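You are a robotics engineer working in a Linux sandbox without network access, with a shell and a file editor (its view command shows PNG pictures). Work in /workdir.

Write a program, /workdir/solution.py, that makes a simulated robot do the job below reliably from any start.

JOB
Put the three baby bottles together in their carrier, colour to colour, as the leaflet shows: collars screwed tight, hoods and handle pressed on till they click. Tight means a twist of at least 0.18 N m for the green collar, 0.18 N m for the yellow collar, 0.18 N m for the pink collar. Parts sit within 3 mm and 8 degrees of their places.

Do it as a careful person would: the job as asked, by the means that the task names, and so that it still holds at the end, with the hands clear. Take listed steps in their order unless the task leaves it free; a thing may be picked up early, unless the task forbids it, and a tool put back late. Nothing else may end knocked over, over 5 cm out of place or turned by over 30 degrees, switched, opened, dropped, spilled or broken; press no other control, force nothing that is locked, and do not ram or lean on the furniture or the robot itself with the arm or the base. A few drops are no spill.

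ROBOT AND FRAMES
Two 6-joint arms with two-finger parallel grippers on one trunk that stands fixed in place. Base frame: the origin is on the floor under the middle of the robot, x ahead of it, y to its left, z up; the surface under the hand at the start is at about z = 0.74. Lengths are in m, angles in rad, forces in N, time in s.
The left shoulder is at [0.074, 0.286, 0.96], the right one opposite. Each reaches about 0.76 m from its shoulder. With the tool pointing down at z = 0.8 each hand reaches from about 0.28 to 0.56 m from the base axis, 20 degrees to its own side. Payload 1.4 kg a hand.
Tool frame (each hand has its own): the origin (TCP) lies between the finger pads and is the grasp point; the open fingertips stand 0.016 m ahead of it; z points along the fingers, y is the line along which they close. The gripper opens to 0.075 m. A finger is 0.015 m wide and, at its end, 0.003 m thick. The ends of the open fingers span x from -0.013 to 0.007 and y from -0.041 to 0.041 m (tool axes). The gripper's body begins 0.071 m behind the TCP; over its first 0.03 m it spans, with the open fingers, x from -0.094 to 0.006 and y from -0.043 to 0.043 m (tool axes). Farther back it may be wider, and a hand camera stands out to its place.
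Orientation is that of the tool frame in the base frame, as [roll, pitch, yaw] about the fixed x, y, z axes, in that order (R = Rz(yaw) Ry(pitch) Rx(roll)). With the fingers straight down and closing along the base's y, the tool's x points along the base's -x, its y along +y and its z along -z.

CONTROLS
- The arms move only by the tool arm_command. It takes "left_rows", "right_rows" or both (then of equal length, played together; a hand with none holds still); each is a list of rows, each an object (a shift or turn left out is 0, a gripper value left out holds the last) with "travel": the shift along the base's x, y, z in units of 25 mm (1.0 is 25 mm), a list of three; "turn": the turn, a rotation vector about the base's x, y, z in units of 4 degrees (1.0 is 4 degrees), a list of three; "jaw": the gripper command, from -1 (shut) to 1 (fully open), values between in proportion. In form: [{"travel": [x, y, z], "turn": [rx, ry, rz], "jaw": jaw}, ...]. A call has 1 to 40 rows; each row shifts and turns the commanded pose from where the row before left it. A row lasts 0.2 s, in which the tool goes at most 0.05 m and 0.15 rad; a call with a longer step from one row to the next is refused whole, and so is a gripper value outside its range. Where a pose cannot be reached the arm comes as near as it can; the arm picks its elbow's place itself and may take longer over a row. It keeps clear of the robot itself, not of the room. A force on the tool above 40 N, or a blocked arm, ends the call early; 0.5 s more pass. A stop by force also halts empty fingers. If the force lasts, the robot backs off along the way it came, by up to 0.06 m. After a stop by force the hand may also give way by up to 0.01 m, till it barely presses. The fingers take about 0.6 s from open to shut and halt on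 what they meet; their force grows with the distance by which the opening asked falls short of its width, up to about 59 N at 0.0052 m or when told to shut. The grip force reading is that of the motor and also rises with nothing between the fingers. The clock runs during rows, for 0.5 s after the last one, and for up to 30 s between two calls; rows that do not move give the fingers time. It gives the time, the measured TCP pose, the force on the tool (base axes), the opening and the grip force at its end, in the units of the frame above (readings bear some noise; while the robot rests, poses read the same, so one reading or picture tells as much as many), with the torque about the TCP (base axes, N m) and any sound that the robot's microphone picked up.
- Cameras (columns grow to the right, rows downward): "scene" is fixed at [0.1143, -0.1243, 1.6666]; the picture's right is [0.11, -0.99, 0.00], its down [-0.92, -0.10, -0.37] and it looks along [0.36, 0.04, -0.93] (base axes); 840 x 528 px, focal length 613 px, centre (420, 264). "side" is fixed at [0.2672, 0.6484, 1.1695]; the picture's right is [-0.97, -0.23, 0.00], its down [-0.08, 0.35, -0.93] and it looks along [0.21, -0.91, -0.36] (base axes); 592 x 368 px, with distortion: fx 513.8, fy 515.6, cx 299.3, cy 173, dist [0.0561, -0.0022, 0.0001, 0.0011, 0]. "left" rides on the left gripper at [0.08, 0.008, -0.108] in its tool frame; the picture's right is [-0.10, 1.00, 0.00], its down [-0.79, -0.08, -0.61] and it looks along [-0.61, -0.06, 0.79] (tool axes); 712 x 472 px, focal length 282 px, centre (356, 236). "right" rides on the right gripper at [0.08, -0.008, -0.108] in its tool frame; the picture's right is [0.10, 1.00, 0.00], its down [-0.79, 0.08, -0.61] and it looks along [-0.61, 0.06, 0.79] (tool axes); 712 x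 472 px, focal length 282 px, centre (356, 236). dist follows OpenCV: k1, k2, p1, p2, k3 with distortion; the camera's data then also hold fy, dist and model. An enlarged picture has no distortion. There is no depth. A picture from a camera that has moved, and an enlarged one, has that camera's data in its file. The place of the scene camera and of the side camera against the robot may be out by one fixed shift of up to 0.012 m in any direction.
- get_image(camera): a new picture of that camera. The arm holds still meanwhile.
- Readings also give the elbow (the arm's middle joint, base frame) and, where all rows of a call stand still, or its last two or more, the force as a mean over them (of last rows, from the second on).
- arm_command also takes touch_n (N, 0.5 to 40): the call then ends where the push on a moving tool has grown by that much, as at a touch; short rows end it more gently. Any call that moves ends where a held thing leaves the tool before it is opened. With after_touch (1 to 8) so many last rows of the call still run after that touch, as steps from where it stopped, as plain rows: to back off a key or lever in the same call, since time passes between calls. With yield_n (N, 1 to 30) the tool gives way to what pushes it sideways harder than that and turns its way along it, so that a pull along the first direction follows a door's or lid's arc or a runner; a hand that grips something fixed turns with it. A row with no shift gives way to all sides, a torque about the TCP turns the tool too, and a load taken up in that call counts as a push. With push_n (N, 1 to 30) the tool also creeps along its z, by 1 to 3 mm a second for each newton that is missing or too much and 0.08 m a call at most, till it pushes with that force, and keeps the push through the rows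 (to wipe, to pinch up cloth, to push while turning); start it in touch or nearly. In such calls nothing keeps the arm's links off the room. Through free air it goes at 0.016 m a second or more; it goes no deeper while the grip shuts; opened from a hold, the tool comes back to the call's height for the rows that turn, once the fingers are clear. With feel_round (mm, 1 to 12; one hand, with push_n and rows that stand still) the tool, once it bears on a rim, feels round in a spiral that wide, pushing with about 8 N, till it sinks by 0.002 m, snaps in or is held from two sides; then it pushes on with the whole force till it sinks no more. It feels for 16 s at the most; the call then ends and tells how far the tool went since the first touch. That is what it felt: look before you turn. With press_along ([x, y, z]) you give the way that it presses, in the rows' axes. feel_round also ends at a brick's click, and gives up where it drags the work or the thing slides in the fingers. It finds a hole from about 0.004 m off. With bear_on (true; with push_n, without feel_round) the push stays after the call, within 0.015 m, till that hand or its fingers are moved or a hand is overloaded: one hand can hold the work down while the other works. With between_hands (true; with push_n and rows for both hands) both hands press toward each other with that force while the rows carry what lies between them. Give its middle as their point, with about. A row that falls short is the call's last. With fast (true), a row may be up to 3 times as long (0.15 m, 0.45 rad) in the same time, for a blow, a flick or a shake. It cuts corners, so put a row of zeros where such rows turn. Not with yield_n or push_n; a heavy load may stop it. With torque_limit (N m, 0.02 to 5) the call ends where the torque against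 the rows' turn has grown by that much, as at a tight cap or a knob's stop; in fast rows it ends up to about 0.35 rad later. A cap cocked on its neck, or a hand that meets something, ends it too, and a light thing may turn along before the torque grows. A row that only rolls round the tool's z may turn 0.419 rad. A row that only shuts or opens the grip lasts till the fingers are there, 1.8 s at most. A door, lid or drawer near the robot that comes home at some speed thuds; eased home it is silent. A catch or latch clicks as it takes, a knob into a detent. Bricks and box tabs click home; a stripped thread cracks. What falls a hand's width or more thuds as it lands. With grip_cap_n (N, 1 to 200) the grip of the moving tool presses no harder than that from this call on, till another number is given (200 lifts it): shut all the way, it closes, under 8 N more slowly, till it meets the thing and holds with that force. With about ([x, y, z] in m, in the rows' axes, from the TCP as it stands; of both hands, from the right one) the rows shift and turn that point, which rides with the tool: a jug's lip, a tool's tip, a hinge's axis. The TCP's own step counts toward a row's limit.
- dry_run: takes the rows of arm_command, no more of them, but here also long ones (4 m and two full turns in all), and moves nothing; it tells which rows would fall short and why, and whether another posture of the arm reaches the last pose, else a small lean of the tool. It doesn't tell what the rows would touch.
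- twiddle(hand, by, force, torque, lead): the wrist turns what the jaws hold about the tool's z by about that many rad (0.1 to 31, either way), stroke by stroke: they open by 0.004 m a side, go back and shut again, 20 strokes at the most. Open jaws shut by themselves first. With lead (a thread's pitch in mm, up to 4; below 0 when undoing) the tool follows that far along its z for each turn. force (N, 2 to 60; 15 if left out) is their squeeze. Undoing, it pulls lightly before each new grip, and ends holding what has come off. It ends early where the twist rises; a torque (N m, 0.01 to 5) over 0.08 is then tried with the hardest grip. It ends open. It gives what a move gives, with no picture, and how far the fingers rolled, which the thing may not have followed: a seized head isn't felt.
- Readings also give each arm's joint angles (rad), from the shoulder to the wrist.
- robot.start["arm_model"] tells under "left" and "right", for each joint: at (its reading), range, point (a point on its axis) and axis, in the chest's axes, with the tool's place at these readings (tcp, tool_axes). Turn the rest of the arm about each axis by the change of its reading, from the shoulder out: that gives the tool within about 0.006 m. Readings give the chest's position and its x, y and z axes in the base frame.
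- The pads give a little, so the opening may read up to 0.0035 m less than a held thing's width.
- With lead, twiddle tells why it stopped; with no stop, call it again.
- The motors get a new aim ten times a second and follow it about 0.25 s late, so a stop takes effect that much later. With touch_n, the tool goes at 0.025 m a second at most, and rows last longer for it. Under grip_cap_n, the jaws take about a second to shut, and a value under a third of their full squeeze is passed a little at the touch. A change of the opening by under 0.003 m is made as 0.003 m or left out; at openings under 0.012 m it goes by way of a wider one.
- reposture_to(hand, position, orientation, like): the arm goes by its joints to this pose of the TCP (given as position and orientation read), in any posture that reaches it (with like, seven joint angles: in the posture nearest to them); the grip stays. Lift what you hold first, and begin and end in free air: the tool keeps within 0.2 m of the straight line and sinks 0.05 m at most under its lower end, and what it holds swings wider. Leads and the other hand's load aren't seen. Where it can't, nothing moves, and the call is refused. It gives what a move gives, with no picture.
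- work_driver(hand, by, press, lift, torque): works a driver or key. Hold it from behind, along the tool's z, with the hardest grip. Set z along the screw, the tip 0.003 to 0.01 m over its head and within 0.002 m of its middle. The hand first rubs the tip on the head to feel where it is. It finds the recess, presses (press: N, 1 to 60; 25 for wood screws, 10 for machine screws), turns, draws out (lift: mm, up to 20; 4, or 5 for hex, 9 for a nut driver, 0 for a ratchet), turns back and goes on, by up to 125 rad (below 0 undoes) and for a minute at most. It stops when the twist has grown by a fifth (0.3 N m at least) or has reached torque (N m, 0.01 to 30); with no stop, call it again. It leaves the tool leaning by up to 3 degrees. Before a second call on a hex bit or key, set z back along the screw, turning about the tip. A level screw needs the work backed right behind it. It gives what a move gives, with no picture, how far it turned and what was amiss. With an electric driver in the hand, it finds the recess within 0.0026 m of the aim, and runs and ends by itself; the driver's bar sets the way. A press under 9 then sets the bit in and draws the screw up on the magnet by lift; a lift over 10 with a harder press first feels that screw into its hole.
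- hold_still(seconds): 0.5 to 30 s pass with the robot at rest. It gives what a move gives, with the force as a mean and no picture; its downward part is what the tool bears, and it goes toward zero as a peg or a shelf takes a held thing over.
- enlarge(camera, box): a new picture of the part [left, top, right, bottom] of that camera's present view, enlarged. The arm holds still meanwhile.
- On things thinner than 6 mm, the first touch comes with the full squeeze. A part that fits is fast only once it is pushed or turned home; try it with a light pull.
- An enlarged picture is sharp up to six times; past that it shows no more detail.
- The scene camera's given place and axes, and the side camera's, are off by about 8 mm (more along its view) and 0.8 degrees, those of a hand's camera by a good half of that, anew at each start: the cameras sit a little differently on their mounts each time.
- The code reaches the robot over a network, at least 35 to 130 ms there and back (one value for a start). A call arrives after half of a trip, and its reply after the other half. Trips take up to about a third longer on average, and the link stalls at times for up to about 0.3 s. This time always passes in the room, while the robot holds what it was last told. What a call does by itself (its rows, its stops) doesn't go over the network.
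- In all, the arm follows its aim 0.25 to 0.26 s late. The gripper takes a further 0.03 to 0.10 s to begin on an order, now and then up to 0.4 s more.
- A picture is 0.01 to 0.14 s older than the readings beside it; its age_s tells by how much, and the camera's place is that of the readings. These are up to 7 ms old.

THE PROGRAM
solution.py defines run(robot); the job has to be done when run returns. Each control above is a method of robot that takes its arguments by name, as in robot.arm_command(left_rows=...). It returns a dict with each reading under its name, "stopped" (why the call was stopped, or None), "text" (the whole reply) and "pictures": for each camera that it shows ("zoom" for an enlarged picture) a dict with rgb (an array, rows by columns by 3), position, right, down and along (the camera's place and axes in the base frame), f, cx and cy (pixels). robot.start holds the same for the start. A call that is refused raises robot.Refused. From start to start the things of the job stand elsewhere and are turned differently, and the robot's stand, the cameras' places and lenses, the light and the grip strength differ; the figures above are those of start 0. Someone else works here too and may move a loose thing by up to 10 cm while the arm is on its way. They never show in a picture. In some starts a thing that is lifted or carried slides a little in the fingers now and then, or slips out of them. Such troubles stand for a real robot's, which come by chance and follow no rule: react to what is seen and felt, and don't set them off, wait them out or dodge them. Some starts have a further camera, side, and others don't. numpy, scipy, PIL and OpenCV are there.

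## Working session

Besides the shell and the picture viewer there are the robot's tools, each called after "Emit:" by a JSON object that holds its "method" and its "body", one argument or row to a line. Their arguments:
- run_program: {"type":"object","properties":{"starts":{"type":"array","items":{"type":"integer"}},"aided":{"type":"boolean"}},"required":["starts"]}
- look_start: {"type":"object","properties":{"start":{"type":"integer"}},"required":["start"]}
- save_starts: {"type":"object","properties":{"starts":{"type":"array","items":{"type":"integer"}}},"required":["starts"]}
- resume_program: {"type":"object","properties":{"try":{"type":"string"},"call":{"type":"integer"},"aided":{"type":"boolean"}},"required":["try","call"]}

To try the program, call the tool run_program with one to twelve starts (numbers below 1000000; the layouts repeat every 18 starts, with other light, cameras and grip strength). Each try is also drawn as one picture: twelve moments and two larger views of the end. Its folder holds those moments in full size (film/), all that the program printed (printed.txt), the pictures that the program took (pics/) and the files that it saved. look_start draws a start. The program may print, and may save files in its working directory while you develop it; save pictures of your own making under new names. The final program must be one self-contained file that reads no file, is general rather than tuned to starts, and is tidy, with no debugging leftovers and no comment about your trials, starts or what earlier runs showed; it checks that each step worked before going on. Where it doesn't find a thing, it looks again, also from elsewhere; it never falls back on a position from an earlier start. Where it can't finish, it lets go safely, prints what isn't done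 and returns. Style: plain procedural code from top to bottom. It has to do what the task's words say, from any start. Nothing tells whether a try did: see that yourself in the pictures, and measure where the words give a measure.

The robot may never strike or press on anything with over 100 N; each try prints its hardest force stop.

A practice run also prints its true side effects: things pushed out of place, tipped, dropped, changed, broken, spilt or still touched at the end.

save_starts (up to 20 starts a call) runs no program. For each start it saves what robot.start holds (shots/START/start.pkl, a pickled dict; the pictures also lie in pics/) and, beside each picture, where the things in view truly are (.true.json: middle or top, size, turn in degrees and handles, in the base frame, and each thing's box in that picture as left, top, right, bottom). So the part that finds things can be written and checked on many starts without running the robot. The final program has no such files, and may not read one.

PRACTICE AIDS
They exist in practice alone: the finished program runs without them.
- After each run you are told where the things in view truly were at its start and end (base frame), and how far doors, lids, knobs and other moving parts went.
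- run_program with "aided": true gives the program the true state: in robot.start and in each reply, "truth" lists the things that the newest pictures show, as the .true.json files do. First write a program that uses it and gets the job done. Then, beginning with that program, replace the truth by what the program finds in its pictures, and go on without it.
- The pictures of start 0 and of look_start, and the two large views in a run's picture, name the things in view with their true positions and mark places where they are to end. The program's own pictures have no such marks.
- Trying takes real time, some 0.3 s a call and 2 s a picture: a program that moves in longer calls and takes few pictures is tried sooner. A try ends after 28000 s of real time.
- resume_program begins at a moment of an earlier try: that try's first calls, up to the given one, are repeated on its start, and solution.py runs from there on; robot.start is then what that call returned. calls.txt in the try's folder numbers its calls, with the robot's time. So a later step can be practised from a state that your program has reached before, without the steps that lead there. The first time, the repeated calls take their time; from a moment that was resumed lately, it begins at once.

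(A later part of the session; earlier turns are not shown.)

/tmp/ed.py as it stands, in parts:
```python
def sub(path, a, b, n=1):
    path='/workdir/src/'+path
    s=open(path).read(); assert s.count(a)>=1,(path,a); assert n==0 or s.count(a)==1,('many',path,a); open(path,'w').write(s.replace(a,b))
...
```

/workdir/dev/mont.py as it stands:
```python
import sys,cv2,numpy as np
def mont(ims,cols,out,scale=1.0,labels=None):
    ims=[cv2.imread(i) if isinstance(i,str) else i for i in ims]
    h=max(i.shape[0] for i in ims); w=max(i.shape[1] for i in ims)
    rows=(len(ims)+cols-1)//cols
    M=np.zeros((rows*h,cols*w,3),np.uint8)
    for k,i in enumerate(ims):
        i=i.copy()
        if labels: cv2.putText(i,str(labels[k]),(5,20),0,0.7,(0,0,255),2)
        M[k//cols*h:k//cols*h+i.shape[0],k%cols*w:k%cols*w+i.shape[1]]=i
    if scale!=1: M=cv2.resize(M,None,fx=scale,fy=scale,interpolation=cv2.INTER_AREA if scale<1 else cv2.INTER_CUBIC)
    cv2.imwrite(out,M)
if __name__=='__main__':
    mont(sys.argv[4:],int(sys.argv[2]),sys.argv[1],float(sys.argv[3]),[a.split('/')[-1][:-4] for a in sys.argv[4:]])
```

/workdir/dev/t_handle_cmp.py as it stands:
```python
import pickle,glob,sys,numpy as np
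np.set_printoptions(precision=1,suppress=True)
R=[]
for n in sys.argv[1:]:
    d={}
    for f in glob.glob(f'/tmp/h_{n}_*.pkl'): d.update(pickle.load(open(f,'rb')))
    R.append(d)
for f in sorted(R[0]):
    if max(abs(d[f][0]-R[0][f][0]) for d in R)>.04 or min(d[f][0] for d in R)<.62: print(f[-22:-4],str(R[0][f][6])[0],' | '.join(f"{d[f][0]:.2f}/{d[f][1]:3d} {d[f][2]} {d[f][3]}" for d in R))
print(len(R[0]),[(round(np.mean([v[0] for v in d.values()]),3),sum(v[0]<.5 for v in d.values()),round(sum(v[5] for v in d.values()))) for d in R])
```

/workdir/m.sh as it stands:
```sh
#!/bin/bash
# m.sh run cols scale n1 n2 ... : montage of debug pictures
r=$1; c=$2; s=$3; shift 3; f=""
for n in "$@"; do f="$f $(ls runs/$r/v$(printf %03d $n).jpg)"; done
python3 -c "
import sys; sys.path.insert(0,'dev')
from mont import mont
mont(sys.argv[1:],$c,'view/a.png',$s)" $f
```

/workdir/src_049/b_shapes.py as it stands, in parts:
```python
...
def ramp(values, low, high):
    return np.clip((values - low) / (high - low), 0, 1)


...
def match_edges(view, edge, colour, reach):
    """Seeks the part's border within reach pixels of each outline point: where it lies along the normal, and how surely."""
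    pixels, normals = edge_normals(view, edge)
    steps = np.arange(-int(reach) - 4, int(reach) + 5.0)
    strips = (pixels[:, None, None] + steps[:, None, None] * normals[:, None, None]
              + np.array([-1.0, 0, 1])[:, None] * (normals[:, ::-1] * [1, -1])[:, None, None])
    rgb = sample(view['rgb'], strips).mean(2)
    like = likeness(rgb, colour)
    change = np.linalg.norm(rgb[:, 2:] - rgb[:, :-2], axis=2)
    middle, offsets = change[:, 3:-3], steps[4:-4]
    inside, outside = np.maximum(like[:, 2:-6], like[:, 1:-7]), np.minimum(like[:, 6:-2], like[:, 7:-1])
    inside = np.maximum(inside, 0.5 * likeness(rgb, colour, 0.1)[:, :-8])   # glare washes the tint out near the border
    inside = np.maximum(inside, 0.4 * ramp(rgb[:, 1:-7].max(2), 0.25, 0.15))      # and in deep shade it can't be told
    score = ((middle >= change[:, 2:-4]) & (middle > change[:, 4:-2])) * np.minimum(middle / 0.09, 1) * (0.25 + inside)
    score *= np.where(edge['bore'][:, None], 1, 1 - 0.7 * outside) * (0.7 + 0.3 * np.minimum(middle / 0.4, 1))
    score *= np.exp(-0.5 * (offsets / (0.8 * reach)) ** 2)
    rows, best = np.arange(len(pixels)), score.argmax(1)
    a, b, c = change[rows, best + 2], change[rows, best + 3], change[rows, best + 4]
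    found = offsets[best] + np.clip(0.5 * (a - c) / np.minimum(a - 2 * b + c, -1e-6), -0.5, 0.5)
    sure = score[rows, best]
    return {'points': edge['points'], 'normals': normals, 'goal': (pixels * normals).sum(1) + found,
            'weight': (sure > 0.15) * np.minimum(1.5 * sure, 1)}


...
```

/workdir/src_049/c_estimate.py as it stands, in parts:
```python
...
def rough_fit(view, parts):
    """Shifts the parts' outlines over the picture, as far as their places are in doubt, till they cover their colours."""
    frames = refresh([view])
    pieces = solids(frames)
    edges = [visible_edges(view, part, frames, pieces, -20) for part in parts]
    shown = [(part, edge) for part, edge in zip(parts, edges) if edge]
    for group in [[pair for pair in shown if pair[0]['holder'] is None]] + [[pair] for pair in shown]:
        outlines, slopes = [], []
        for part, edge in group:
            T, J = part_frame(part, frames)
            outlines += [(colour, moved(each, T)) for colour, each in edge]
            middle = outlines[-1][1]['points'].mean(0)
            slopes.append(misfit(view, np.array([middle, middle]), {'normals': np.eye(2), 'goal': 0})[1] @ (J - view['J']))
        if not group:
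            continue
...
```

```bash
cd /workdir; n=$(grep -n "== next white handle" runs/049_start64/log.txt | head -1 | cut -d: -f1); tail -n +$n runs/049_start64/log.txt | grep -v -E "^[0-9]+s c[0-9]+ t[0-9]+ +(\[v|tried|travel|home|creep|pre |refit)" | sed 's/  */ /g' | cut -c1-200; cd dev; python3 t_points.py 049_start64 361,365,401,405 handle
```

```text
2278s c931 t1425 == next white handle [ 0.405 -0.242] left 2.7 <handle c931>
2291s c940 t1446 at white handle left tilt 63 turn -10 miss [ 0.1 -0. 1.4] 0.83
2293s c943 t1449 held [147.4 -1.5 88.7] [ 1.2 -0.7] 0.0288 0.80
2305s c947 t1459 <over c947>
2318s c959 t1476 off [1.4 0.7 2.8] 0.2 True 0.81 0.89
2330s c970 t1491 off [ 1. -1.3 5.1] 0.2 True 0.82 0.89
2338s c978 t1502 off [0.2 0.1 2.2] 0.3 True 0.81 0.90
2343s c981 t1504 lowered 4.7 [-0.1, -0.6, 1.6]
2351s c984 t1506 ASKEW white handle 1.1 -0.8 14.3 0.63
2353s c985 t1511 == next white handle [ 0.616 -0.01 ] right 3.0 <handle c985>
2363s c991 t1522 BALK white handle right 0.47 None
2364s c992 t1525 == next white handle [ 0.617 -0.01 ] left 3.6 <handle c992>
2373s c1000 t1543 at white handle left tilt 63 turn 0 miss [-1.5 0. -1. ] 0.88
2379s c1003 t1546 held [149.4 -2. 88.6] [0.676 0.416] 0.0288 0.80
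2385s c1007 t1550 <over c1007>
2393s c1016 t1560 off [0.6 0.4 3.4] 0.1 True 0.84 0.88
2399s c1019 t1563 lowered 3.3 [1.0, 0.1, 1.4]
2407s c1022 t1565 ASKEW white handle 2.7 0.0 16.0 0.65
2409s c1023 t1570 == next white handle [ 0.616 -0.008] right 4.5 <handle c1023>
2423s c1031 t1587 BALK white handle right 0.11 None
2425s c1032 t1589 == next white handle [ 0.614 -0.01 ] left 3.6 <handle c1032>
2432s c1038 t1601 at white handle left tilt 63 turn 0 miss [0.4 0.1 1.4] 0.85
2438s c1041 t1603 held [144.8 1.2 89.4] [ 0.291 -0.482] 0.0288 0.83
2447s c1045 t1610 <over c1045>
2463s c1056 t1628 off [ 0.1 -0.6 3.4] 0.1 True 0.58 0.90
2471s c1059 t1632 lowered 11.4 [-0.9, 0.2, 3.0]
2489s c1066 t1642 off [-0.9 -1.5 2.5] 0.1 True 0.58 0.90
2501s c1077 t1652 off [-0.9 -0.1 1.5] 0.2 True 0.63 0.92
2510s c1080 t1656 lowered 15.6 [-0.6, -0.1, 3.2]
2534s c1088 t1671 off [0.3 0. 3.5] 0.1 False 0.42 0.90
2553s c1101 t1688 off [-1.8 1.2 4.4] 0.7 True 0.58 0.90
2564s c1111 t1700 off [-0.635 1.256 0.88 ] 0.4 True 0.64 0.92
2581s c1122 t1717 off [-0.6 -2.1 2.8] 0.0 True 0.57 0.88
2594s c1133 t1726 off [-1.167 -0.02 -0.053] 0.5 True 0.59 0.90
2602s c1136 t1731 lowered 17.0 [0.2, -0.7, 3.6]
2630s c1147 t1750 off [0.6 0.9 1.3] 0.2 False 0.39 0.88
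2650s c1159 t1771 off [-1.6 -1.6 1.5] 0.4 True 0.60 0.93
2662s c1170 t1783 off [-1.8 0.2 0.6] 0.5 True 0.63 0.89
2669s c1174 t1790 off [0.4 1.6 2.6] 0.2 True 0.59 0.90
2682s c1185 t1802 off [0.153 0.282 1.215] 0.4 True 0.61 0.90
2690s c1188 t1806 lowered 16.6 [-0.2, 1.7, 2.7]
2705s c1191 t1813 set down 1.96 [ 0.38 -0.04 0.74]
2719s c1196 t1826 FORGET white handle [ 0.378 -0.04 0.74 ]
2725s c1201 t1831 searched scene [] [v438 scene ]
2728s c1204 t1835 closely white handle True [ 0.375 -0.039 0.742] [-0.013 -0.013 1. ] [v440 right bo1.00/13 bo0.73/11 bo0.91/11 ca0.77/95 ha0.99/246]
2729s c1204 t1835 == next white handle [ 0.376 -0.039] left 2.6 <handle c1204>
2735s c1210 t1847 at white handle left tilt 63 turn -30 miss [-0.185 1.181 0.697] 0.79
2738s c1213 t1850 held [148.8 -0.4 85.6] [-0.586 0.477] 0.0288 0.80
2749s c1217 t1860 <over c1217>
2760s c1227 t1873 off [0.6 2.1 1.3] 0.4 True 0.63 0.92
2774s c1238 t1889 off [-1. -1. 1.7] 0.1 True 0.55 0.93
2786s c1249 t1904 off [-1.8 -0.7 3.9] 0.4 True 0.60 0.92
2792s c1254 t1909 off [-0.7 -1.3 1.9] 0.3 True 0.54 0.92
2799s c1258 t1916 off [0.9 2.1 2. ] 0.1 True 0.62 0.94
2813s c1269 t1932 off [0.1 0.6 4.2] 0.1 True 0.51 0.91
2821s c1272 t1936 lowered 3.3 [0.5, 1.2, 2.0]
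2831s c1275 t1940 sits white handle 0.5 -2.8 0.6 0.58
2842s c1278 t1948 REPLY None snap []
2842s c1278 t1948 press 19 [ 0.8 0.8 -1.5] 4 [-0.6 0.7 1.4 -0.1 0.2 -0.1]
2855s c1287 t1963 sits green bottle 0.4 -0.5 0.1 0.85 TRUE [0.557, 0.065] z0.747 y-157.0 t0
2862s c1293 t1972 sits yellow bottle 0.6 -0.0 0.4 0.97 TRUE [0.561, -0.012] z0.747 y-114.0 t0
2869s c1299 t1980 sits pink bottle 0.1 0.0 0.8 0.98 TRUE [0.566, -0.087] z0.747 y92.0 t0
361 left 54 113
361 right 58 81
365 left 44 89
365 right 24 53
401 left 46 103
401 right 81 110
405 left 38 86
```

View /workdir/view/a.png

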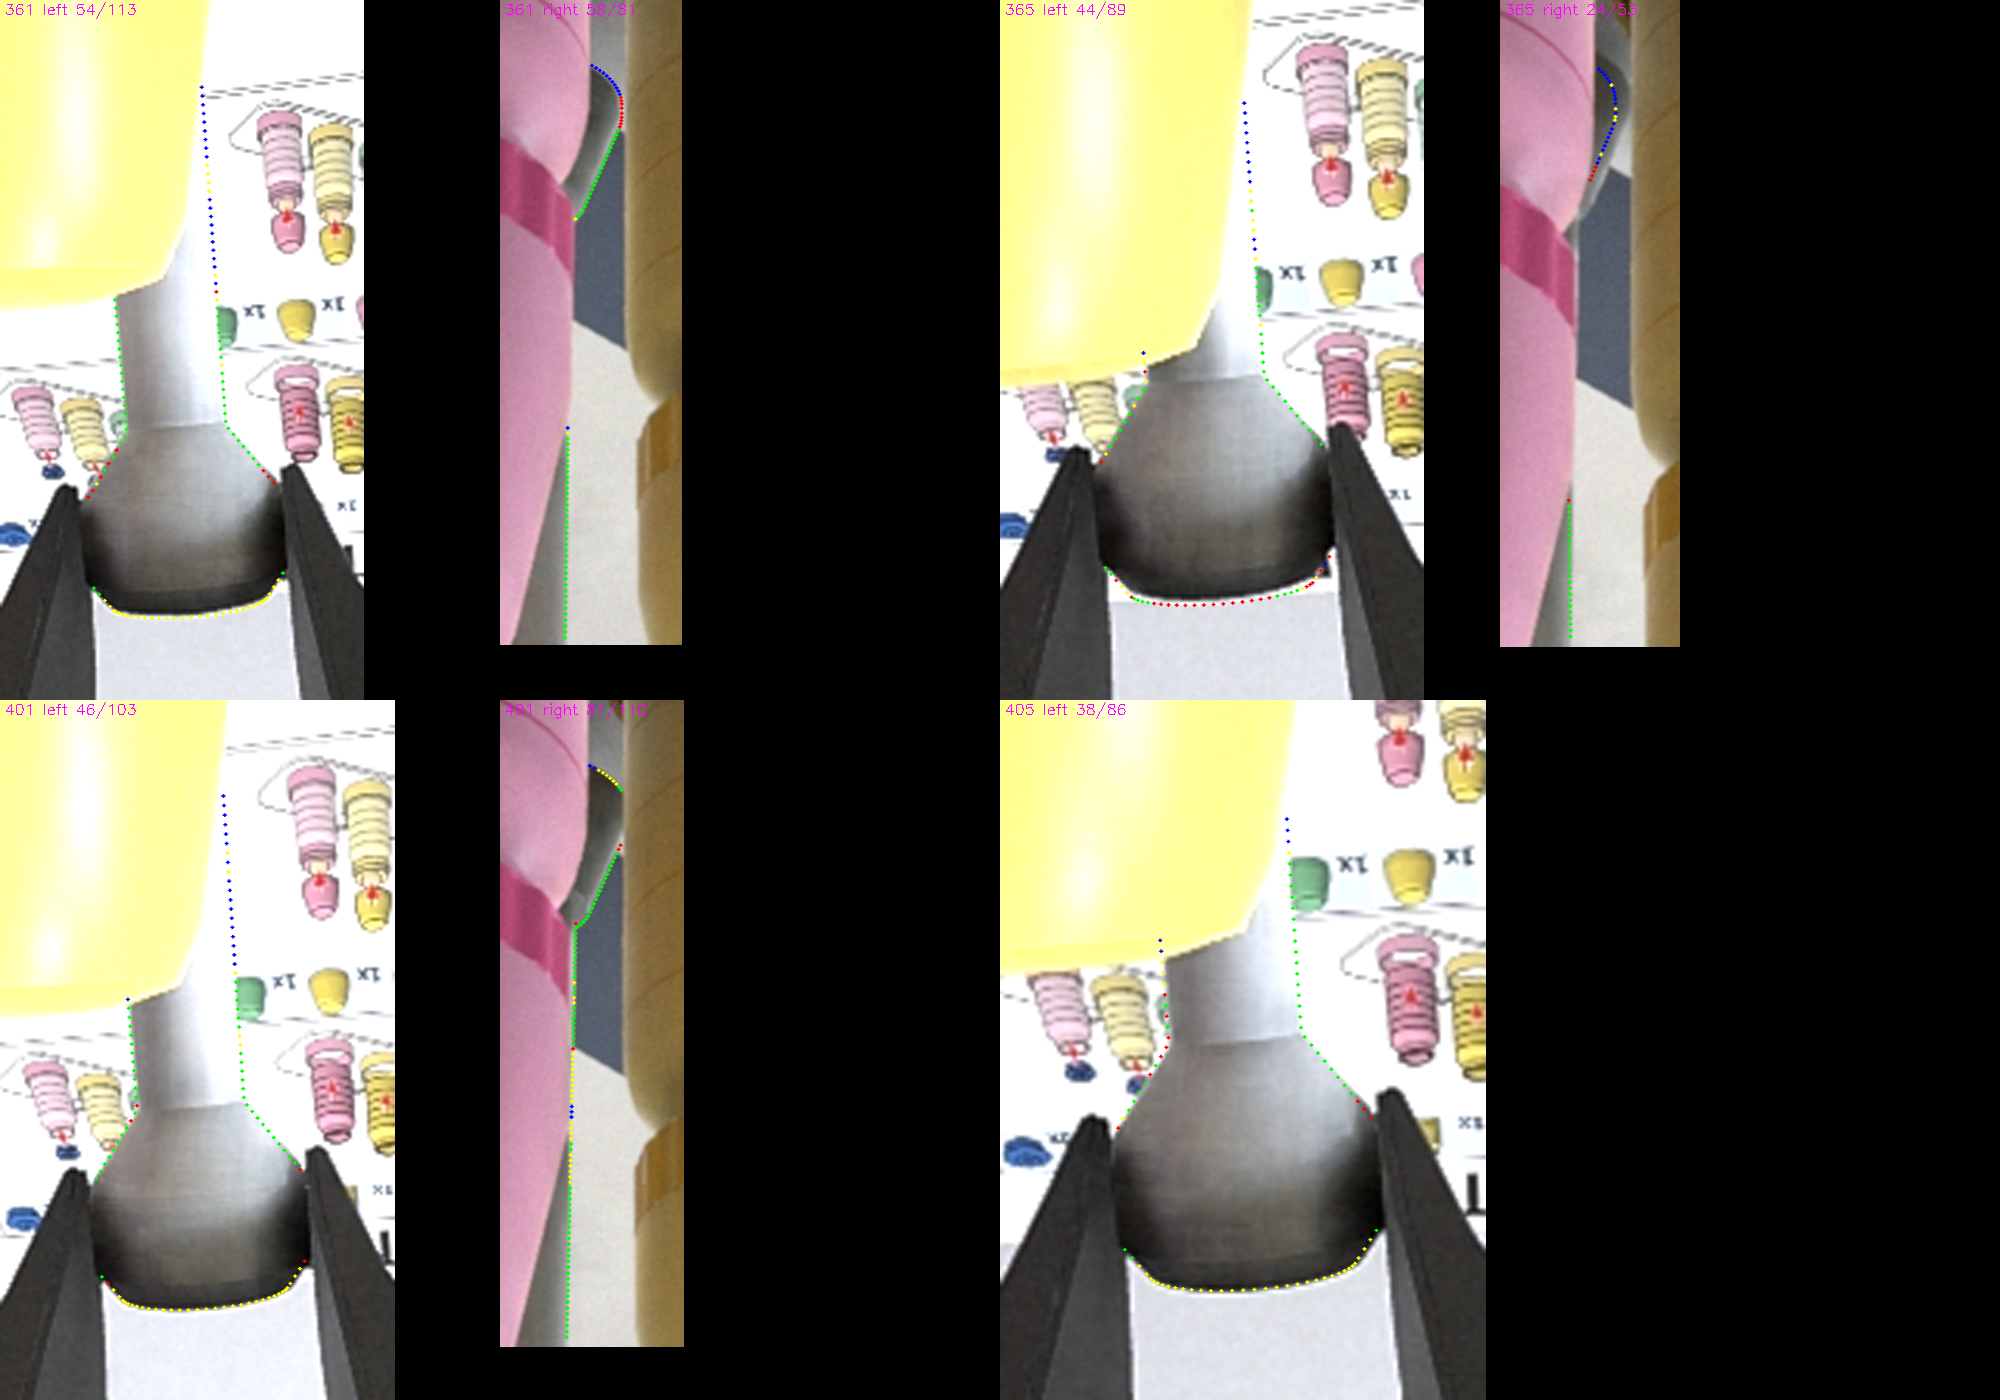

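```bash
cd /workdir; cat > /tmp/e1.py <<'E'
import sys; sys.path.insert(0,'/tmp')
from ed import *
sub('c_estimate.py',"""    shown = [(part, edge) for part, edge in zip(parts, edges) if edge]
""","""    shown = [(part, edge) for part, edge in zip(parts, edges) if edge and part['kind'] != 'handle']   # white shows nowhere by its tint
""")
E
python3 /tmp/e1.py; cd dev; export OMP_NUM_THREADS=1; (python3 t_handle.py b 0 2 & python3 t_handle.py b 1 2; wait); cat > /tmp/e2.py <<'E'
import sys; sys.path.insert(0,'/tmp')
from ed import *
sub('b_shapes.py',"""    score = ((middle >= change[:, 2:-4])""","""    if colour == 'white':   # it turns grey in the shade, and has much of its own kind behind it
        inside, outside = ramp(np.ptp(rgb[:, 1:-7], axis=2), 0.14, 0.07), 0.3 * outside
    score = ((middle >= change[:, 2:-4])""")
E
python3 /tmp/e2.py;  (python3 t_handle.py c 0 2 & python3 t_handle.py c 1 2; wait); python3 t_handle_cmp.py a b c
```

```text
/049_start53/k_330 l 0.89/369 [ 1.2 -0.  47.3] [-0.4 -0.4] | 0.89/369 [ 1.2 -0.  47.3] [-0.4 -0.4] | 0.98/369 [ 1.2  0.  47.3] [-0.4 -0.4]
/049_start53/k_332 l 0.89/411 [ 1.   0.5 21.6] [0.  0.3] | 0.89/411 [ 1.   0.5 21.6] [0.  0.3] | 0.98/411 [ 1.   0.5 21.6] [0.  0.3]
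/049_start53/k_334 l 0.88/413 [ 0.7  1.7 21.9] [ 0.1 -0.1] | 0.88/413 [ 0.7  1.7 21.9] [ 0.1 -0.1] | 0.98/413 [ 0.7  1.7 21.9] [ 0.  -0.1]
/049_start53/k_336 l 0.89/411 [ 0.1  1.1 20.9] [ 0.1 -0.1] | 0.89/411 [ 0.1  1.1 20.9] [ 0.1 -0.1] | 0.98/411 [ 0.1  1.1 20.9] [ 0.1 -0.1]
/049_start53/k_338 l 0.88/406 [-0.   0.4  4.7] [ 0.2 -0. ] | 0.88/406 [-0.   0.4  4.7] [ 0.2 -0. ] | 0.97/406 [0.  0.4 4.7] [ 0.1 -0. ]
/049_start53/k_340 N 0.81/425 [-0.1 -0.   0.9] [-0.1 -0.1] | 0.81/425 [-0.1 -0.   0.9] [-0.1 -0.1] | 0.96/425 [-0.  -0.   0.9] [-0.1 -0.1]
/049_start53/k_344 N 0.69/ 51 [-0.2 -0.2  0.8] [-0.  0.] | 0.69/ 51 [-0.2 -0.2  0.8] [-0.  0.] | 0.76/ 51 [-0.3 -0.1  0.8] [-0.  0.]
/049_start53/k_348 N 0.75/ 96 [-0.3 -0.1  0.7] [0. 0.] | 0.75/ 96 [-0.3 -0.1  0.7] [0. 0.] | 0.97/ 96 [-0.3 -0.2  0.5] [0. 0.]
/049_start53/k_352 N 0.00/  0 [-0.3 -0.1  0.7] [0. 0.] | 0.00/  0 [-0.3 -0.1  0.7] [0. 0.] | 0.00/  0 [-0.3 -0.1  0.7] [0. 0.]
/049_start57/k_311 r 0.61/310 [ 1.3 -3.9 38.5] [0.  0.3] | 0.61/309 [ 1.3 -3.9 38.5] [0.  0.3] | 0.93/311 [ 2.8 -2.9 39.3] [-0.5 -0.1]
/049_start57/k_315 r 0.61/234 [-1.2  2.8 19.7] [-0.3 -0.2] | 0.61/234 [-1.2  2.7 19.7] [-0.3 -0.2] | 0.98/235 [-1.4  2.9 19.8] [-0.2 -0.3]
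/049_start57/k_319 r 0.59/245 [-0.3  0.8 21.8] [-0. -0.] | 0.59/245 [-0.3  0.8 21.8] [-0. -0.] | 0.97/245 [-0.3  0.8 22.1] [ 0.  -0.1]
/049_start57/k_323 r 0.32/250 [4.4 1.5 8.6] [-0.6 -0.4] | 0.32/250 [4.4 1.5 8.6] [-0.6 -0.4] | 0.90/237 [ 1.4 -0.1  8.3] [-0.1 -0.1]
/049_start57/k_327 r 0.63/252 [ 0.2 -0.  21.1] [-0.3 -0.1] | 0.63/252 [ 0.2 -0.  21.1] [-0.3 -0.1] | 0.98/252 [ 0.1  0.1 21.2] [-0.2 -0.2]
/049_start57/k_331 r 0.55/220 [ 0.3 -0.9  2.8] [-0.2  0.1] | 0.55/220 [ 0.3 -0.8  2.8] [-0.2  0.1] | 0.92/221 [-0.  -0.7  3.1] [0.2 0.1]
/049_start57/k_335 N 0.55/224 [ 0.2 -0.7  0.4] [0.1 0.1] | 0.55/224 [ 0.2 -0.7  0.4] [0.1 0.1] | 0.93/224 [-0.5 -0.3  0.4] [ 0.6 -0. ]
/049_start57/k_341 N 0.00/  0 [ 0.4 -0.2  0.4] [-0.   0.1] | 0.00/  0 [ 0.4 -0.2  0.4] [-0.   0.1] | 0.00/  0 [ 0.4 -0.2  0.4] [-0.   0.1]
/049_start57/k_345 N 0.95/111 [ 0.3 -0.3  0. ] [-0.   0.1] | 0.95/111 [ 0.3 -0.3  0. ] [-0.   0.1] | 0.99/113 [ 0.3 -0.3 -0.2] [-0.   0.1]
/049_start57/k_349 N 0.69/ 75 [ 0.3 -0.3 -0.1] [-0.   0.1] | 0.69/ 75 [ 0.3 -0.3 -0.1] [-0.   0.1] | 0.93/ 75 [ 0.3 -0.3 -0.1] [-0.   0.1]
/049_start58/k_297 r 0.84/411 [-1.4  1.  19.7] [0.3 0.2] | 0.84/411 [-1.4  1.  19.7] [0.3 0.2] | 0.94/414 [-1.3  1.1 19.8] [0.2 0.2]
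/049_start58/k_299 r 0.88/416 [-0.6  1.3 20.9] [ 0.1 -0. ] | 0.88/416 [-0.6  1.3 20.9] [ 0.1 -0. ] | 0.93/417 [-0.6  1.3 20.9] [ 0.1 -0.1]
/049_start58/k_301 r 0.87/418 [-0.9 -0.5 19. ] [0.2 0.3] | 0.87/418 [-0.9 -0.5 19. ] [0.2 0.3] | 0.94/420 [-0.8 -0.4 19. ] [0.2 0.3]
/049_start58/k_303 r 0.86/395 [-0.5 -0.4  3.6] [0.2 0.2] | 0.85/394 [-0.5 -0.4  3.6] [0.2 0.2] | 0.95/396 [-0.4 -0.3  3.6] [0.2 0.2]
/049_start58/k_305 N 0.84/419 [-0.4 -0.5  0.8] [0.4 0.2] | 0.83/419 [-0.4 -0.5  0.8] [0.4 0.2] | 0.91/417 [-0.4 -0.4  0.8] [0.4 0.2]
/049_start58/k_309 N 0.00/  0 [-0.5 -0.8  0.8] [0.3 0.2] | 0.00/  0 [-0.5 -0.8  0.8] [0.3 0.2] | 0.00/  0 [-0.5 -0.8  0.8] [0.3 0.2]
/049_start58/k_313 N 0.78/110 [-0.6 -0.8  0.6] [0.2 0.2] | 0.78/110 [-0.6 -0.8  0.6] [0.2 0.2] | 0.92/110 [-0.6 -0.8  0.6] [0.2 0.2]
/049_start58/k_317 N 0.00/  0 [-0.5 -0.7  0.6] [0.2 0.2] | 0.00/  0 [-0.5 -0.7  0.6] [0.2 0.2] | 0.00/  0 [-0.5 -0.7  0.6] [0.2 0.2]
/049_start60/k_313 r 0.59/267 [-0.3 -3.4 38.1] [ 0.5 -0.2] | 0.65/260 [14.6 -1.  39.7] [-5.5 -1.2] | 0.95/254 [-0.1 -3.2 37.6] [ 0.3 -0.4]
/049_start60/k_317 r 0.61/213 [-1.   2.3 21.4] [ 0. -0.] | 0.61/214 [-0.9  2.3 21.4] [ 0. -0.] | 0.93/216 [-0.5  2.5 21.3] [-0.3 -0.1]
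/049_start60/k_321 r 0.64/212 [ 0.   0.9 20.3] [ 0.  -0.1] | 0.65/213 [ 0.   0.8 20.3] [ 0.  -0.1] | 0.92/212 [ 0.3  0.9 20.2] [-0.2 -0.1]
/049_start60/k_325 r 0.33/165 [0.4 0.1 1.3] [ 0. -0.] | 0.37/155 [0.3 0.1 1.3] [ 0. -0.] | 0.94/155 [0.5 0.1 0.9] [-0.3 -0.1]
/049_start60/k_329 N 0.22/154 [-0.3 -0.1 -0. ] [0. 0.] | 0.33/178 [-0.  -0.1 -0. ] [0. 0.] | 0.92/179 [0.8 0.1 0.7] [ 0.1 -0.1]
/049_start60/k_333 N 0.19/115 [-0.2 -0.  -0. ] [0. 0.] | 0.39/179 [-0.1  0.  -0. ] [0. 0.] | 0.91/179 [0.7 0.3 0.7] [ 0.1 -0.1]
/049_start60/k_374 r 0.57/265 [ 3.1 -1.9 42.4] [-0.6  0.5] | 0.57/265 [ 3.1 -1.9 42.4] [-0.6  0.5] | 0.74/259 [ 3.  -2.2 42.3] [-0.5  0.6]
/049_start60/k_378 r 0.44/216 [-2.2  2.6 19.4] [ 0.3 -0.1] | 0.68/136 [19.6  7.4 20.5] [-7.3 -1.8] | 0.95/208 [-8.4  1.1 19.6] [2.6 0.4]
/049_start60/k_382 r 0.36/159 [-2.3  2.6 19.3] [ 0.3 -0.1] | 0.35/160 [-2.2  2.6 19.3] [ 0.3 -0.1] | 0.95/152 [-7.9  0.9 19.2] [2.6 0.6]
/049_start60/k_386 r 0.47/167 [-2.6  3.  15.7] [-1.1 -0.7] | 0.39/183 [-2.8  3.2 19.4] [-0.8 -0.8] | 0.96/153 [-8.   0.8 19. ] [2.7 0.6]
/049_start60/k_390 r 0.31/183 [-3.1  2.6 15.7] [-0.3 -0.4] | 0.62/160 [ 8.1  5.8 15.3] [-4.1 -1.5] | 0.82/157 [-6.7 -0.5 15.5] [2.2 1.1]
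/049_start60/k_402 r 0.65/241 [-0.1  1.1 39.4] [-0.   0.6] | 0.67/241 [-0.5  1.4 39.4] [0.1 0.5] | 0.96/241 [-0.4  1.2 39.7] [0.1 0.5]
/049_start60/k_407 r 0.69/147 [-0.5  1.  39.2] [0.1 0.6] | 0.69/147 [-0.5  1.  39.2] [0.1 0.6] | 0.97/147 [-0.5  1.  39.1] [0.2 0.6]
/049_start60/k_411 r 0.63/223 [-2.4 -1.5 32.7] [0.5 0.4] | 0.63/223 [-2.4 -1.5 32.7] [0.5 0.4] | 0.95/221 [-2.  -1.8 32.5] [0.3 0.5]
/049_start60/k_415 r 0.58/213 [-0.4  0.3 19.4] [ 0.1 -0.3] | 0.57/213 [-0.5  0.3 19.4] [ 0.1 -0.3] | 0.93/213 [-0.6  0.1 19.6] [ 0.  -0.2]
/049_start60/k_419 r 0.35/178 [0.  0.1 3.4] [-0.  -0.2] | 0.37/166 [0.4 0.1 3.3] [-0.3 -0.3] | 0.91/167 [ 0.5 -0.1  3.6] [-0.3 -0.2]
/049_start60/k_423 N 0.25/152 [-0.  0. -0.] [0. 0.] | 0.35/184 [-0.1  0.1 -0. ] [0. 0.] | 0.92/182 [ 0.5 -0.2  0.6] [ 0.  -0.1]
/049_start60/k_427 N 0.19/113 [-0.   0.1 -0. ] [0. 0.] | 0.39/135 [-0.   0.1 -0. ] [0. 0.] | 0.96/182 [ 1.1 -0.4  0.6] [-0.2  0. ]
/049_start62/k_307 l 0.87/401 [ 2.  -1.9 44.7] [-0.9 -0.2] | 0.87/401 [ 2.  -1.9 44.7] [-0.9 -0.2] | 0.95/401 [ 2.1 -1.9 44.6] [-0.9 -0.2]
/049_start62/k_309 l 0.86/421 [ 1.3  1.6 21.6] [-0.1 -0. ] | 0.86/421 [ 1.3  1.6 21.6] [-0.1 -0. ] | 0.96/419 [ 1.3  1.7 21.6] [-0.1  0. ]
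/049_start62/k_311 l 0.86/426 [-0.5 -1.2 20.1] [0.1 0.2] | 0.86/426 [-0.5 -1.2 20.1] [0.1 0.2] | 0.96/426 [-0.5 -1.2 20.1] [0.1 0.2]
/049_start62/k_313 l 0.85/425 [-0.8 -0.9 19.7] [0.2 0.1] | 0.85/425 [-0.8 -0.9 19.7] [0.2 0.1] | 0.95/425 [-0.7 -0.9 19.6] [0.2 0.1]
/049_start62/k_315 l 0.84/400 [ 0.6  1.4 20.9] [ 0.  -0.1] | 0.84/400 [ 0.6  1.4 20.9] [ 0.  -0.1] | 0.94/400 [ 0.6  1.4 20.9] [ 0.  -0.1]
/049_start62/k_317 l 0.85/398 [-0.4  0.7 18.8] [0.2 0.1] | 0.85/398 [-0.4  0.7 18.8] [0.2 0.1] | 0.94/398 [-0.4  0.7 18.7] [0.2 0.1]
/049_start62/k_319 l 0.83/423 [0.3 0.5 5.2] [0.1 0.1] | 0.83/423 [0.3 0.5 5.2] [0.1 0.1] | 0.93/423 [0.3 0.5 5.1] [0.1 0.1]
/049_start62/k_321 N 0.80/435 [0.2 0.1 0.8] [-0.  -0.1] | 0.80/434 [0.2 0.1 0.8] [-0.  -0.1] | 0.94/435 [-0.2  0.  -0.6] [ 0.3 -0.1]
/049_start62/k_325 N 0.00/  0 [-0.4  0.1  0.8] [ 0. -0.] | 0.00/  0 [-0.4  0.1  0.8] [ 0. -0.] | 0.00/  0 [-0.4  0.1  0.8] [ 0. -0.]
/049_start62/k_329 N 0.81/108 [-0.2 -0.1  0.6] [0. 0.] | 0.81/108 [-0.2 -0.1  0.6] [0. 0.] | 0.99/108 [-0.3 -0.2  0.4] [0.  0.1]
/049_start62/k_333 N 0.00/  0 [-0.2 -0.1  0.6] [0. 0.] | 0.00/  0 [-0.2 -0.1  0.6] [0. 0.] | 0.00/  0 [-0.2 -0.1  0.6] [0. 0.]
/049_start63/k_338 r 0.83/344 [ 2.4 -4.8 37.5] [-0.   0.1] | 0.83/344 [ 2.4 -4.8 37.5] [-0.   0.1] | 0.95/346 [ 2.3 -4.8 37.5] [0.1 0. ]
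/049_start63/k_340 r 0.76/299 [-0.8  2.8 21.7] [-0.   0.1] | 0.77/299 [-0.9  2.8 21.7] [-0.   0.2] | 0.91/299 [-0.8  2.8 21.6] [0.1 0.1]
/049_start63/k_342 r 0.72/310 [ 0.1  0.2 21.6] [0.1 0. ] | 0.72/310 [ 0.1  0.2 21.6] [0.1 0. ] | 0.93/311 [ 0.4  0.1 21.4] [ 0.1 -0. ]
/049_start63/k_344 r 0.82/262 [-0.2 -0.2  3.8] [0.1 0.1] | 0.82/262 [-0.2 -0.2  3.8] [0.1 0.1] | 0.98/262 [-0.2 -0.2  3.7] [0.2 0.1]
/049_start63/k_346 N 0.81/277 [-0.2 -0.2  0.9] [0.3 0.1] | 0.81/277 [-0.2 -0.2  0.9] [0.3 0.1] | 0.96/277 [-0.4 -0.1  0.9] [ 0.5 -0. ]
/049_start63/k_350 N 0.84/ 51 [-0.3 -0.3  0.7] [0.1 0.1] | 0.84/ 51 [-0.3 -0.3  0.7] [0.1 0.1] | 0.96/ 52 [-0.3 -0.2  0.6] [0.1 0.1]
/049_start63/k_354 N 0.70/ 98 [-0.1 -0.2  0.6] [0.  0.1] | 0.70/ 98 [-0.1 -0.2  0.6] [0.  0.1] | 0.95/ 98 [-0.1 -0.2  0.3] [0.  0.2]
/049_start63/k_358 N 0.77/ 75 [-0.1 -0.1  0.4] [0.  0.1] | 0.77/ 75 [-0.1 -0.1  0.4] [0.  0.1] | 0.93/ 75 [-0.1 -0.1  0.3] [0.  0.1]
/049_start64/k_315 l 0.80/333 [-3.4 -2.1 43.3] [ 0.2 -0. ] | 0.80/333 [-3.4 -2.1 43.3] [ 0.2 -0. ] | 0.96/333 [-3.3 -2.1 43.3] [ 0.1 -0. ]
/049_start64/k_317 l 0.81/343 [ 1.4  0.7 20.8] [-0.2  0. ] | 0.81/343 [ 1.4  0.7 20.8] [-0.2  0. ] | 0.97/343 [ 1.5  0.8 20.8] [-0.3  0.1]
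/049_start64/k_319 l 0.81/350 [ 1.  -1.3 23.1] [-0.2  0.1] | 0.82/350 [ 1.  -1.3 23.1] [-0.2  0.1] | 0.97/350 [ 1.  -1.3 23. ] [-0.3  0.1]
/049_start64/k_321 l 0.81/346 [ 0.2  0.1 20.2] [-0.2 -0.2] | 0.81/346 [ 0.2  0.1 20.2] [-0.2 -0.2] | 0.98/346 [ 0.2  0.2 20.2] [-0.2 -0.1]
/049_start64/k_323 l 0.81/350 [0.1 0.1 4.7] [-0.3 -0.1] | 0.81/350 [0.1 0.1 4.7] [-0.3 -0.1] | 0.98/349 [0.1 0.1 4.7] [-0.4 -0.1]
/049_start64/k_325 N 0.63/224 [ 0.9  0.3 -0.7] [12.2  7.4] | 0.68/367 [ 0.3 -0.1  0.4] [-0.1  0.3] | 0.93/367 [ 0.2 -0.1  0.5] [-0.2  0.3]
/049_start64/k_337 l 0.84/329 [ 0.6 -0.3 32.8] [ 0.2 -0.1] | 0.84/329 [ 0.6 -0.3 32.8] [ 0.2 -0.1] | 0.98/329 [ 0.5 -0.2 32.8] [ 0.3 -0.2]
/049_start64/k_339 l 0.84/343 [ 0.6  0.4 21.4] [-0.1 -0.1] | 0.84/343 [ 0.6  0.4 21.4] [-0.1 -0.1] | 0.96/342 [ 0.6  0.5 21.4] [-0.1 -0. ]
/049_start64/k_341 l 0.78/346 [0.1 0.1 3.3] [-0.2  0.1] | 0.78/346 [0.1 0.1 3.3] [-0.2  0.1] | 0.98/346 [0.1 0.2 3.4] [-0.2  0. ]
/049_start64/k_343 N 0.42/372 [-0.1 -0.8  0. ] [-1.1  0.1] | 0.66/364 [ 0.3 -0.4 -0.1] [-0.4  0.3] | 0.92/364 [ 0.  -0.4  0.5] [-0.2  0.3]
/049_start64/k_357 l 0.67/258 [ 0.3  0.7 41.7] [-0.5 -0.2] | 0.67/258 [ 0.3  0.7 41.7] [-0.5 -0.2] | 0.84/258 [ 0.6  0.9 41.5] [-0.8 -0.4]
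/049_start64/k_361 l 0.58/194 [ 0.1 -0.6 21.4] [0.1 0.1] | 0.58/194 [ 0.1 -0.6 21.4] [0.1 0.1] | 0.90/193 [ 0.6 -0.3 21.5] [-0.3 -0.1]
/049_start64/k_365 l 0.40/144 [ 3.9 -0.2 11.4] [-0.8  0.1] | 0.62/176 [ 0.4  1.1 10.7] [ 0.1 -0.5] | 0.78/161 [ 2.  1. 11.] [-0.9 -0.4]
/049_start64/k_369 l 0.57/187 [-1.  -1.5 20.5] [-0.1  0.1] | 0.57/187 [-0.9 -1.5 20.5] [-0.1  0.1] | 0.92/186 [-0.7 -1.3 20.2] [-0.3 -0.1]
/049_start64/k_373 l 0.60/218 [-0.8 -0.1 19.5] [-0.  -0.2] | 0.63/217 [-0.9 -0.1 19.5] [-0.  -0.2] | 0.91/218 [-0.6  0.1 19.4] [-0.3 -0.5]
/049_start64/k_377 l 0.32/134 [ 5.6 -0.9 15.6] [-1.1  0.4] | 0.32/134 [ 5.6 -0.9 15.6] [-1.1  0.4] | 0.73/154 [ 4.3 -0.7 15.3] [-1.8  0.4]
/049_start64/k_381 l 0.60/216 [-3.7  1.  21.2] [ 1.3 -0.5] | 0.61/216 [-3.7  1.  21.2] [ 1.3 -0.5] | 0.91/220 [-2.4  0.5 20.7] [ 0.3 -0.2]
/049_start64/k_385 l 0.53/195 [-1.   0.5 21. ] [-0.1 -0.1] | 0.53/195 [-1.   0.5 21. ] [-0.1 -0.1] | 0.88/192 [-2.3  0.3 20.7] [ 0.4 -0.1]
/049_start64/k_389 l 0.58/222 [-1.8  1.2 22.4] [ 0.5 -0.5] | 0.58/222 [-1.8  1.2 22.4] [ 0.5 -0.5] | 0.87/222 [-2.3  0.1 21.7] [ 0.5 -0.1]
/049_start64/k_393 l 0.65/219 [-0.6  1.3 18.9] [ 0.4 -0.1] | 0.65/219 [-0.6  1.3 18.9] [ 0.4 -0.1] | 0.92/220 [-1.   0.9 19. ] [ 0.6 -0. ]
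/049_start64/k_397 l 0.57/176 [-0.6 -2.1 20.8] [0. 0.] | 0.57/176 [-0.6 -2.1 20.8] [0. 0.] | 0.90/177 [-0.9 -2.2 20.5] [0.1 0.1]
/049_start64/k_401 l 0.59/213 [-1.2 -0.  18. ] [ 0.1 -0.5] | 0.59/213 [-1.2 -0.  18. ] [ 0.1 -0.5] | 0.92/213 [-1.3 -0.2 18. ] [ 0.2 -0.4]
/049_start64/k_405 l 0.44/ 86 [ 7.4 -4.6 16.9] [-1.5  0.6] | 0.44/ 86 [ 7.4 -4.6 16.9] [-1.5  0.6] | 0.94/ 85 [ 7.1 -4.9 16.9] [-1.8  0.8]
/049_start64/k_409 l 0.39/221 [ 0.6  0.9 19.3] [-0.  -0.2] | 0.64/212 [-4.   0.8 19.6] [ 1.6 -0.1] | 0.81/219 [-1.9  1.  19. ] [ 0.2 -0. ]
/049_start64/k_413 l 0.69/186 [-4.7  0.4 19.4] [1.8 0.1] | 0.70/189 [-4.2  0.8 19.4] [ 1.5 -0.1] | 0.78/190 [-1.6  1.5 19. ] [ 0.3 -0.2]
/049_start64/k_417 l 0.60/168 [-1.6 -1.6 19.5] [ 0.4 -0.1] | 0.60/168 [-1.5 -1.6 19.5] [ 0.4 -0.1] | 0.90/180 [-2.7 -2.2 19.3] [0.9 0.1]
/049_start64/k_421 l 0.64/213 [-1.8  0.2 18.6] [ 0.4 -0.2] | 0.63/213 [-1.8  0.2 18.6] [ 0.4 -0.2] | 0.89/213 [-2.5 -0.5 19.1] [0.8 0.1]
/049_start64/k_425 l 0.59/229 [ 0.4  1.6 20.6] [0.2 0. ] | 0.59/229 [ 0.4  1.6 20.6] [ 0.2 -0. ] | 0.86/228 [-0.4  0.7 21.2] [0.5 0.3]
/049_start64/k_429 l 0.61/203 [ 0.1  0.3 19.2] [0.2 0.4] | 0.61/203 [ 0.1  0.3 19.2] [0.2 0.4] | 0.86/203 [-0.6 -0.6 19.8] [0.4 0.7]
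/049_start64/k_433 l 0.46/ 91 [ 8.3 -4.5 16.6] [-1.4  1.2] | 0.46/ 91 [ 8.3 -4.5 16.6] [-1.4  1.2] | 0.87/ 91 [ 7.8 -5.3 17.2] [-1.5  1.6]
/049_start64/k_444 l 0.64/286 [-1.1  2.2 38. ] [ 0.6 -0.7] | 0.64/286 [-1.1  2.2 38. ] [ 0.6 -0.7] | 0.88/288 [-0.9  2.2 37.9] [ 0.3 -0.7]
/049_start64/k_448 l 0.62/286 [ 0.6  2.1 19.3] [0.3 0.1] | 0.62/287 [ 0.6  2.1 19.4] [0.3 0.1] | 0.89/287 [ 0.7  2.2 19.3] [ 0.1 -0. ]
/049_start64/k_452 l 0.56/255 [-1.1 -1.1 19.7] [ 0.  -0.1] | 0.56/255 [-1.1 -1.1 19.7] [ 0.  -0.1] | 0.91/254 [-1.3 -1.5 20.1] [ 0. -0.]
/049_start64/k_456 l 0.60/274 [-1.8 -0.7 21.9] [0.4 0.1] | 0.60/274 [-1.8 -0.7 21.9] [0.4 0.1] | 0.90/276 [-1.9 -1.  22.1] [0.3 0. ]
/049_start64/k_460 l 0.54/247 [-0.7 -1.3 19.9] [0.1 0.3] | 0.54/247 [-0.7 -1.3 19.9] [0.1 0.3] | 0.89/245 [-0.8 -1.7 20.4] [0.  0.3]
/049_start64/k_464 l 0.62/291 [ 0.9  2.1 20. ] [-0.1  0.1] | 0.62/291 [ 0.9  2.1 20. ] [-0.1  0.1] | 0.86/289 [ 1.   2.1 20. ] [-0.3 -0.1]
/049_start64/k_468 l 0.51/282 [ 0.1  0.6 22.2] [ 0.  -0.1] | 0.51/283 [ 0.1  0.6 22.2] [ 0.  -0.1] | 0.73/283 [ 0.2  0.6 22.3] [-0.3 -0.3]
/049_start64/k_472 l 0.58/229 [-0.7 -0.2  3.3] [-0.3 -0.3] | 0.56/229 [-0.7 -0.2  3.3] [-0.3 -0.3] | 0.89/228 [-0.9 -0.8  2.7] [-0.1  0.1]
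/049_start64/k_476 N 0.55/211 [-0.3  0.5 -2.7] [ 0.1 -0.7] | 0.62/213 [-0.6  0.  -2.7] [ 0.3 -0.4] | 0.98/223 [-1.  -0.9 -0.2] [0.5 0.2]
/049_start64/k_482 N 0.88/ 48 [-0.9 -0.2 -2.5] [-0.1 -0.4] | 0.88/ 48 [-0.9 -0.2 -2.5] [-0.1 -0.4] | 0.73/ 52 [-0.1  0.2 -1.8] [-0.3 -0.5]
/049_start64/k_490 N 0.79/ 72 [-0.6 -0.3 -2.2] [-0.1 -0.3] | 0.79/ 72 [-0.6 -0.3 -2.2] [-0.1 -0.3] | 0.87/ 75 [-0.5 -0.2 -2.1] [-0.2 -0.3]
107 [(np.float64(0.62), np.int64(23), 158), (np.float64(0.639), np.int64(18), 154), (np.float64(0.866), np.int64(6), 92)]
```

```bash
cd /workdir; ./m.sh 049_start64 2 1 321 322 401 402 405 406
```

```text
(no output)
```

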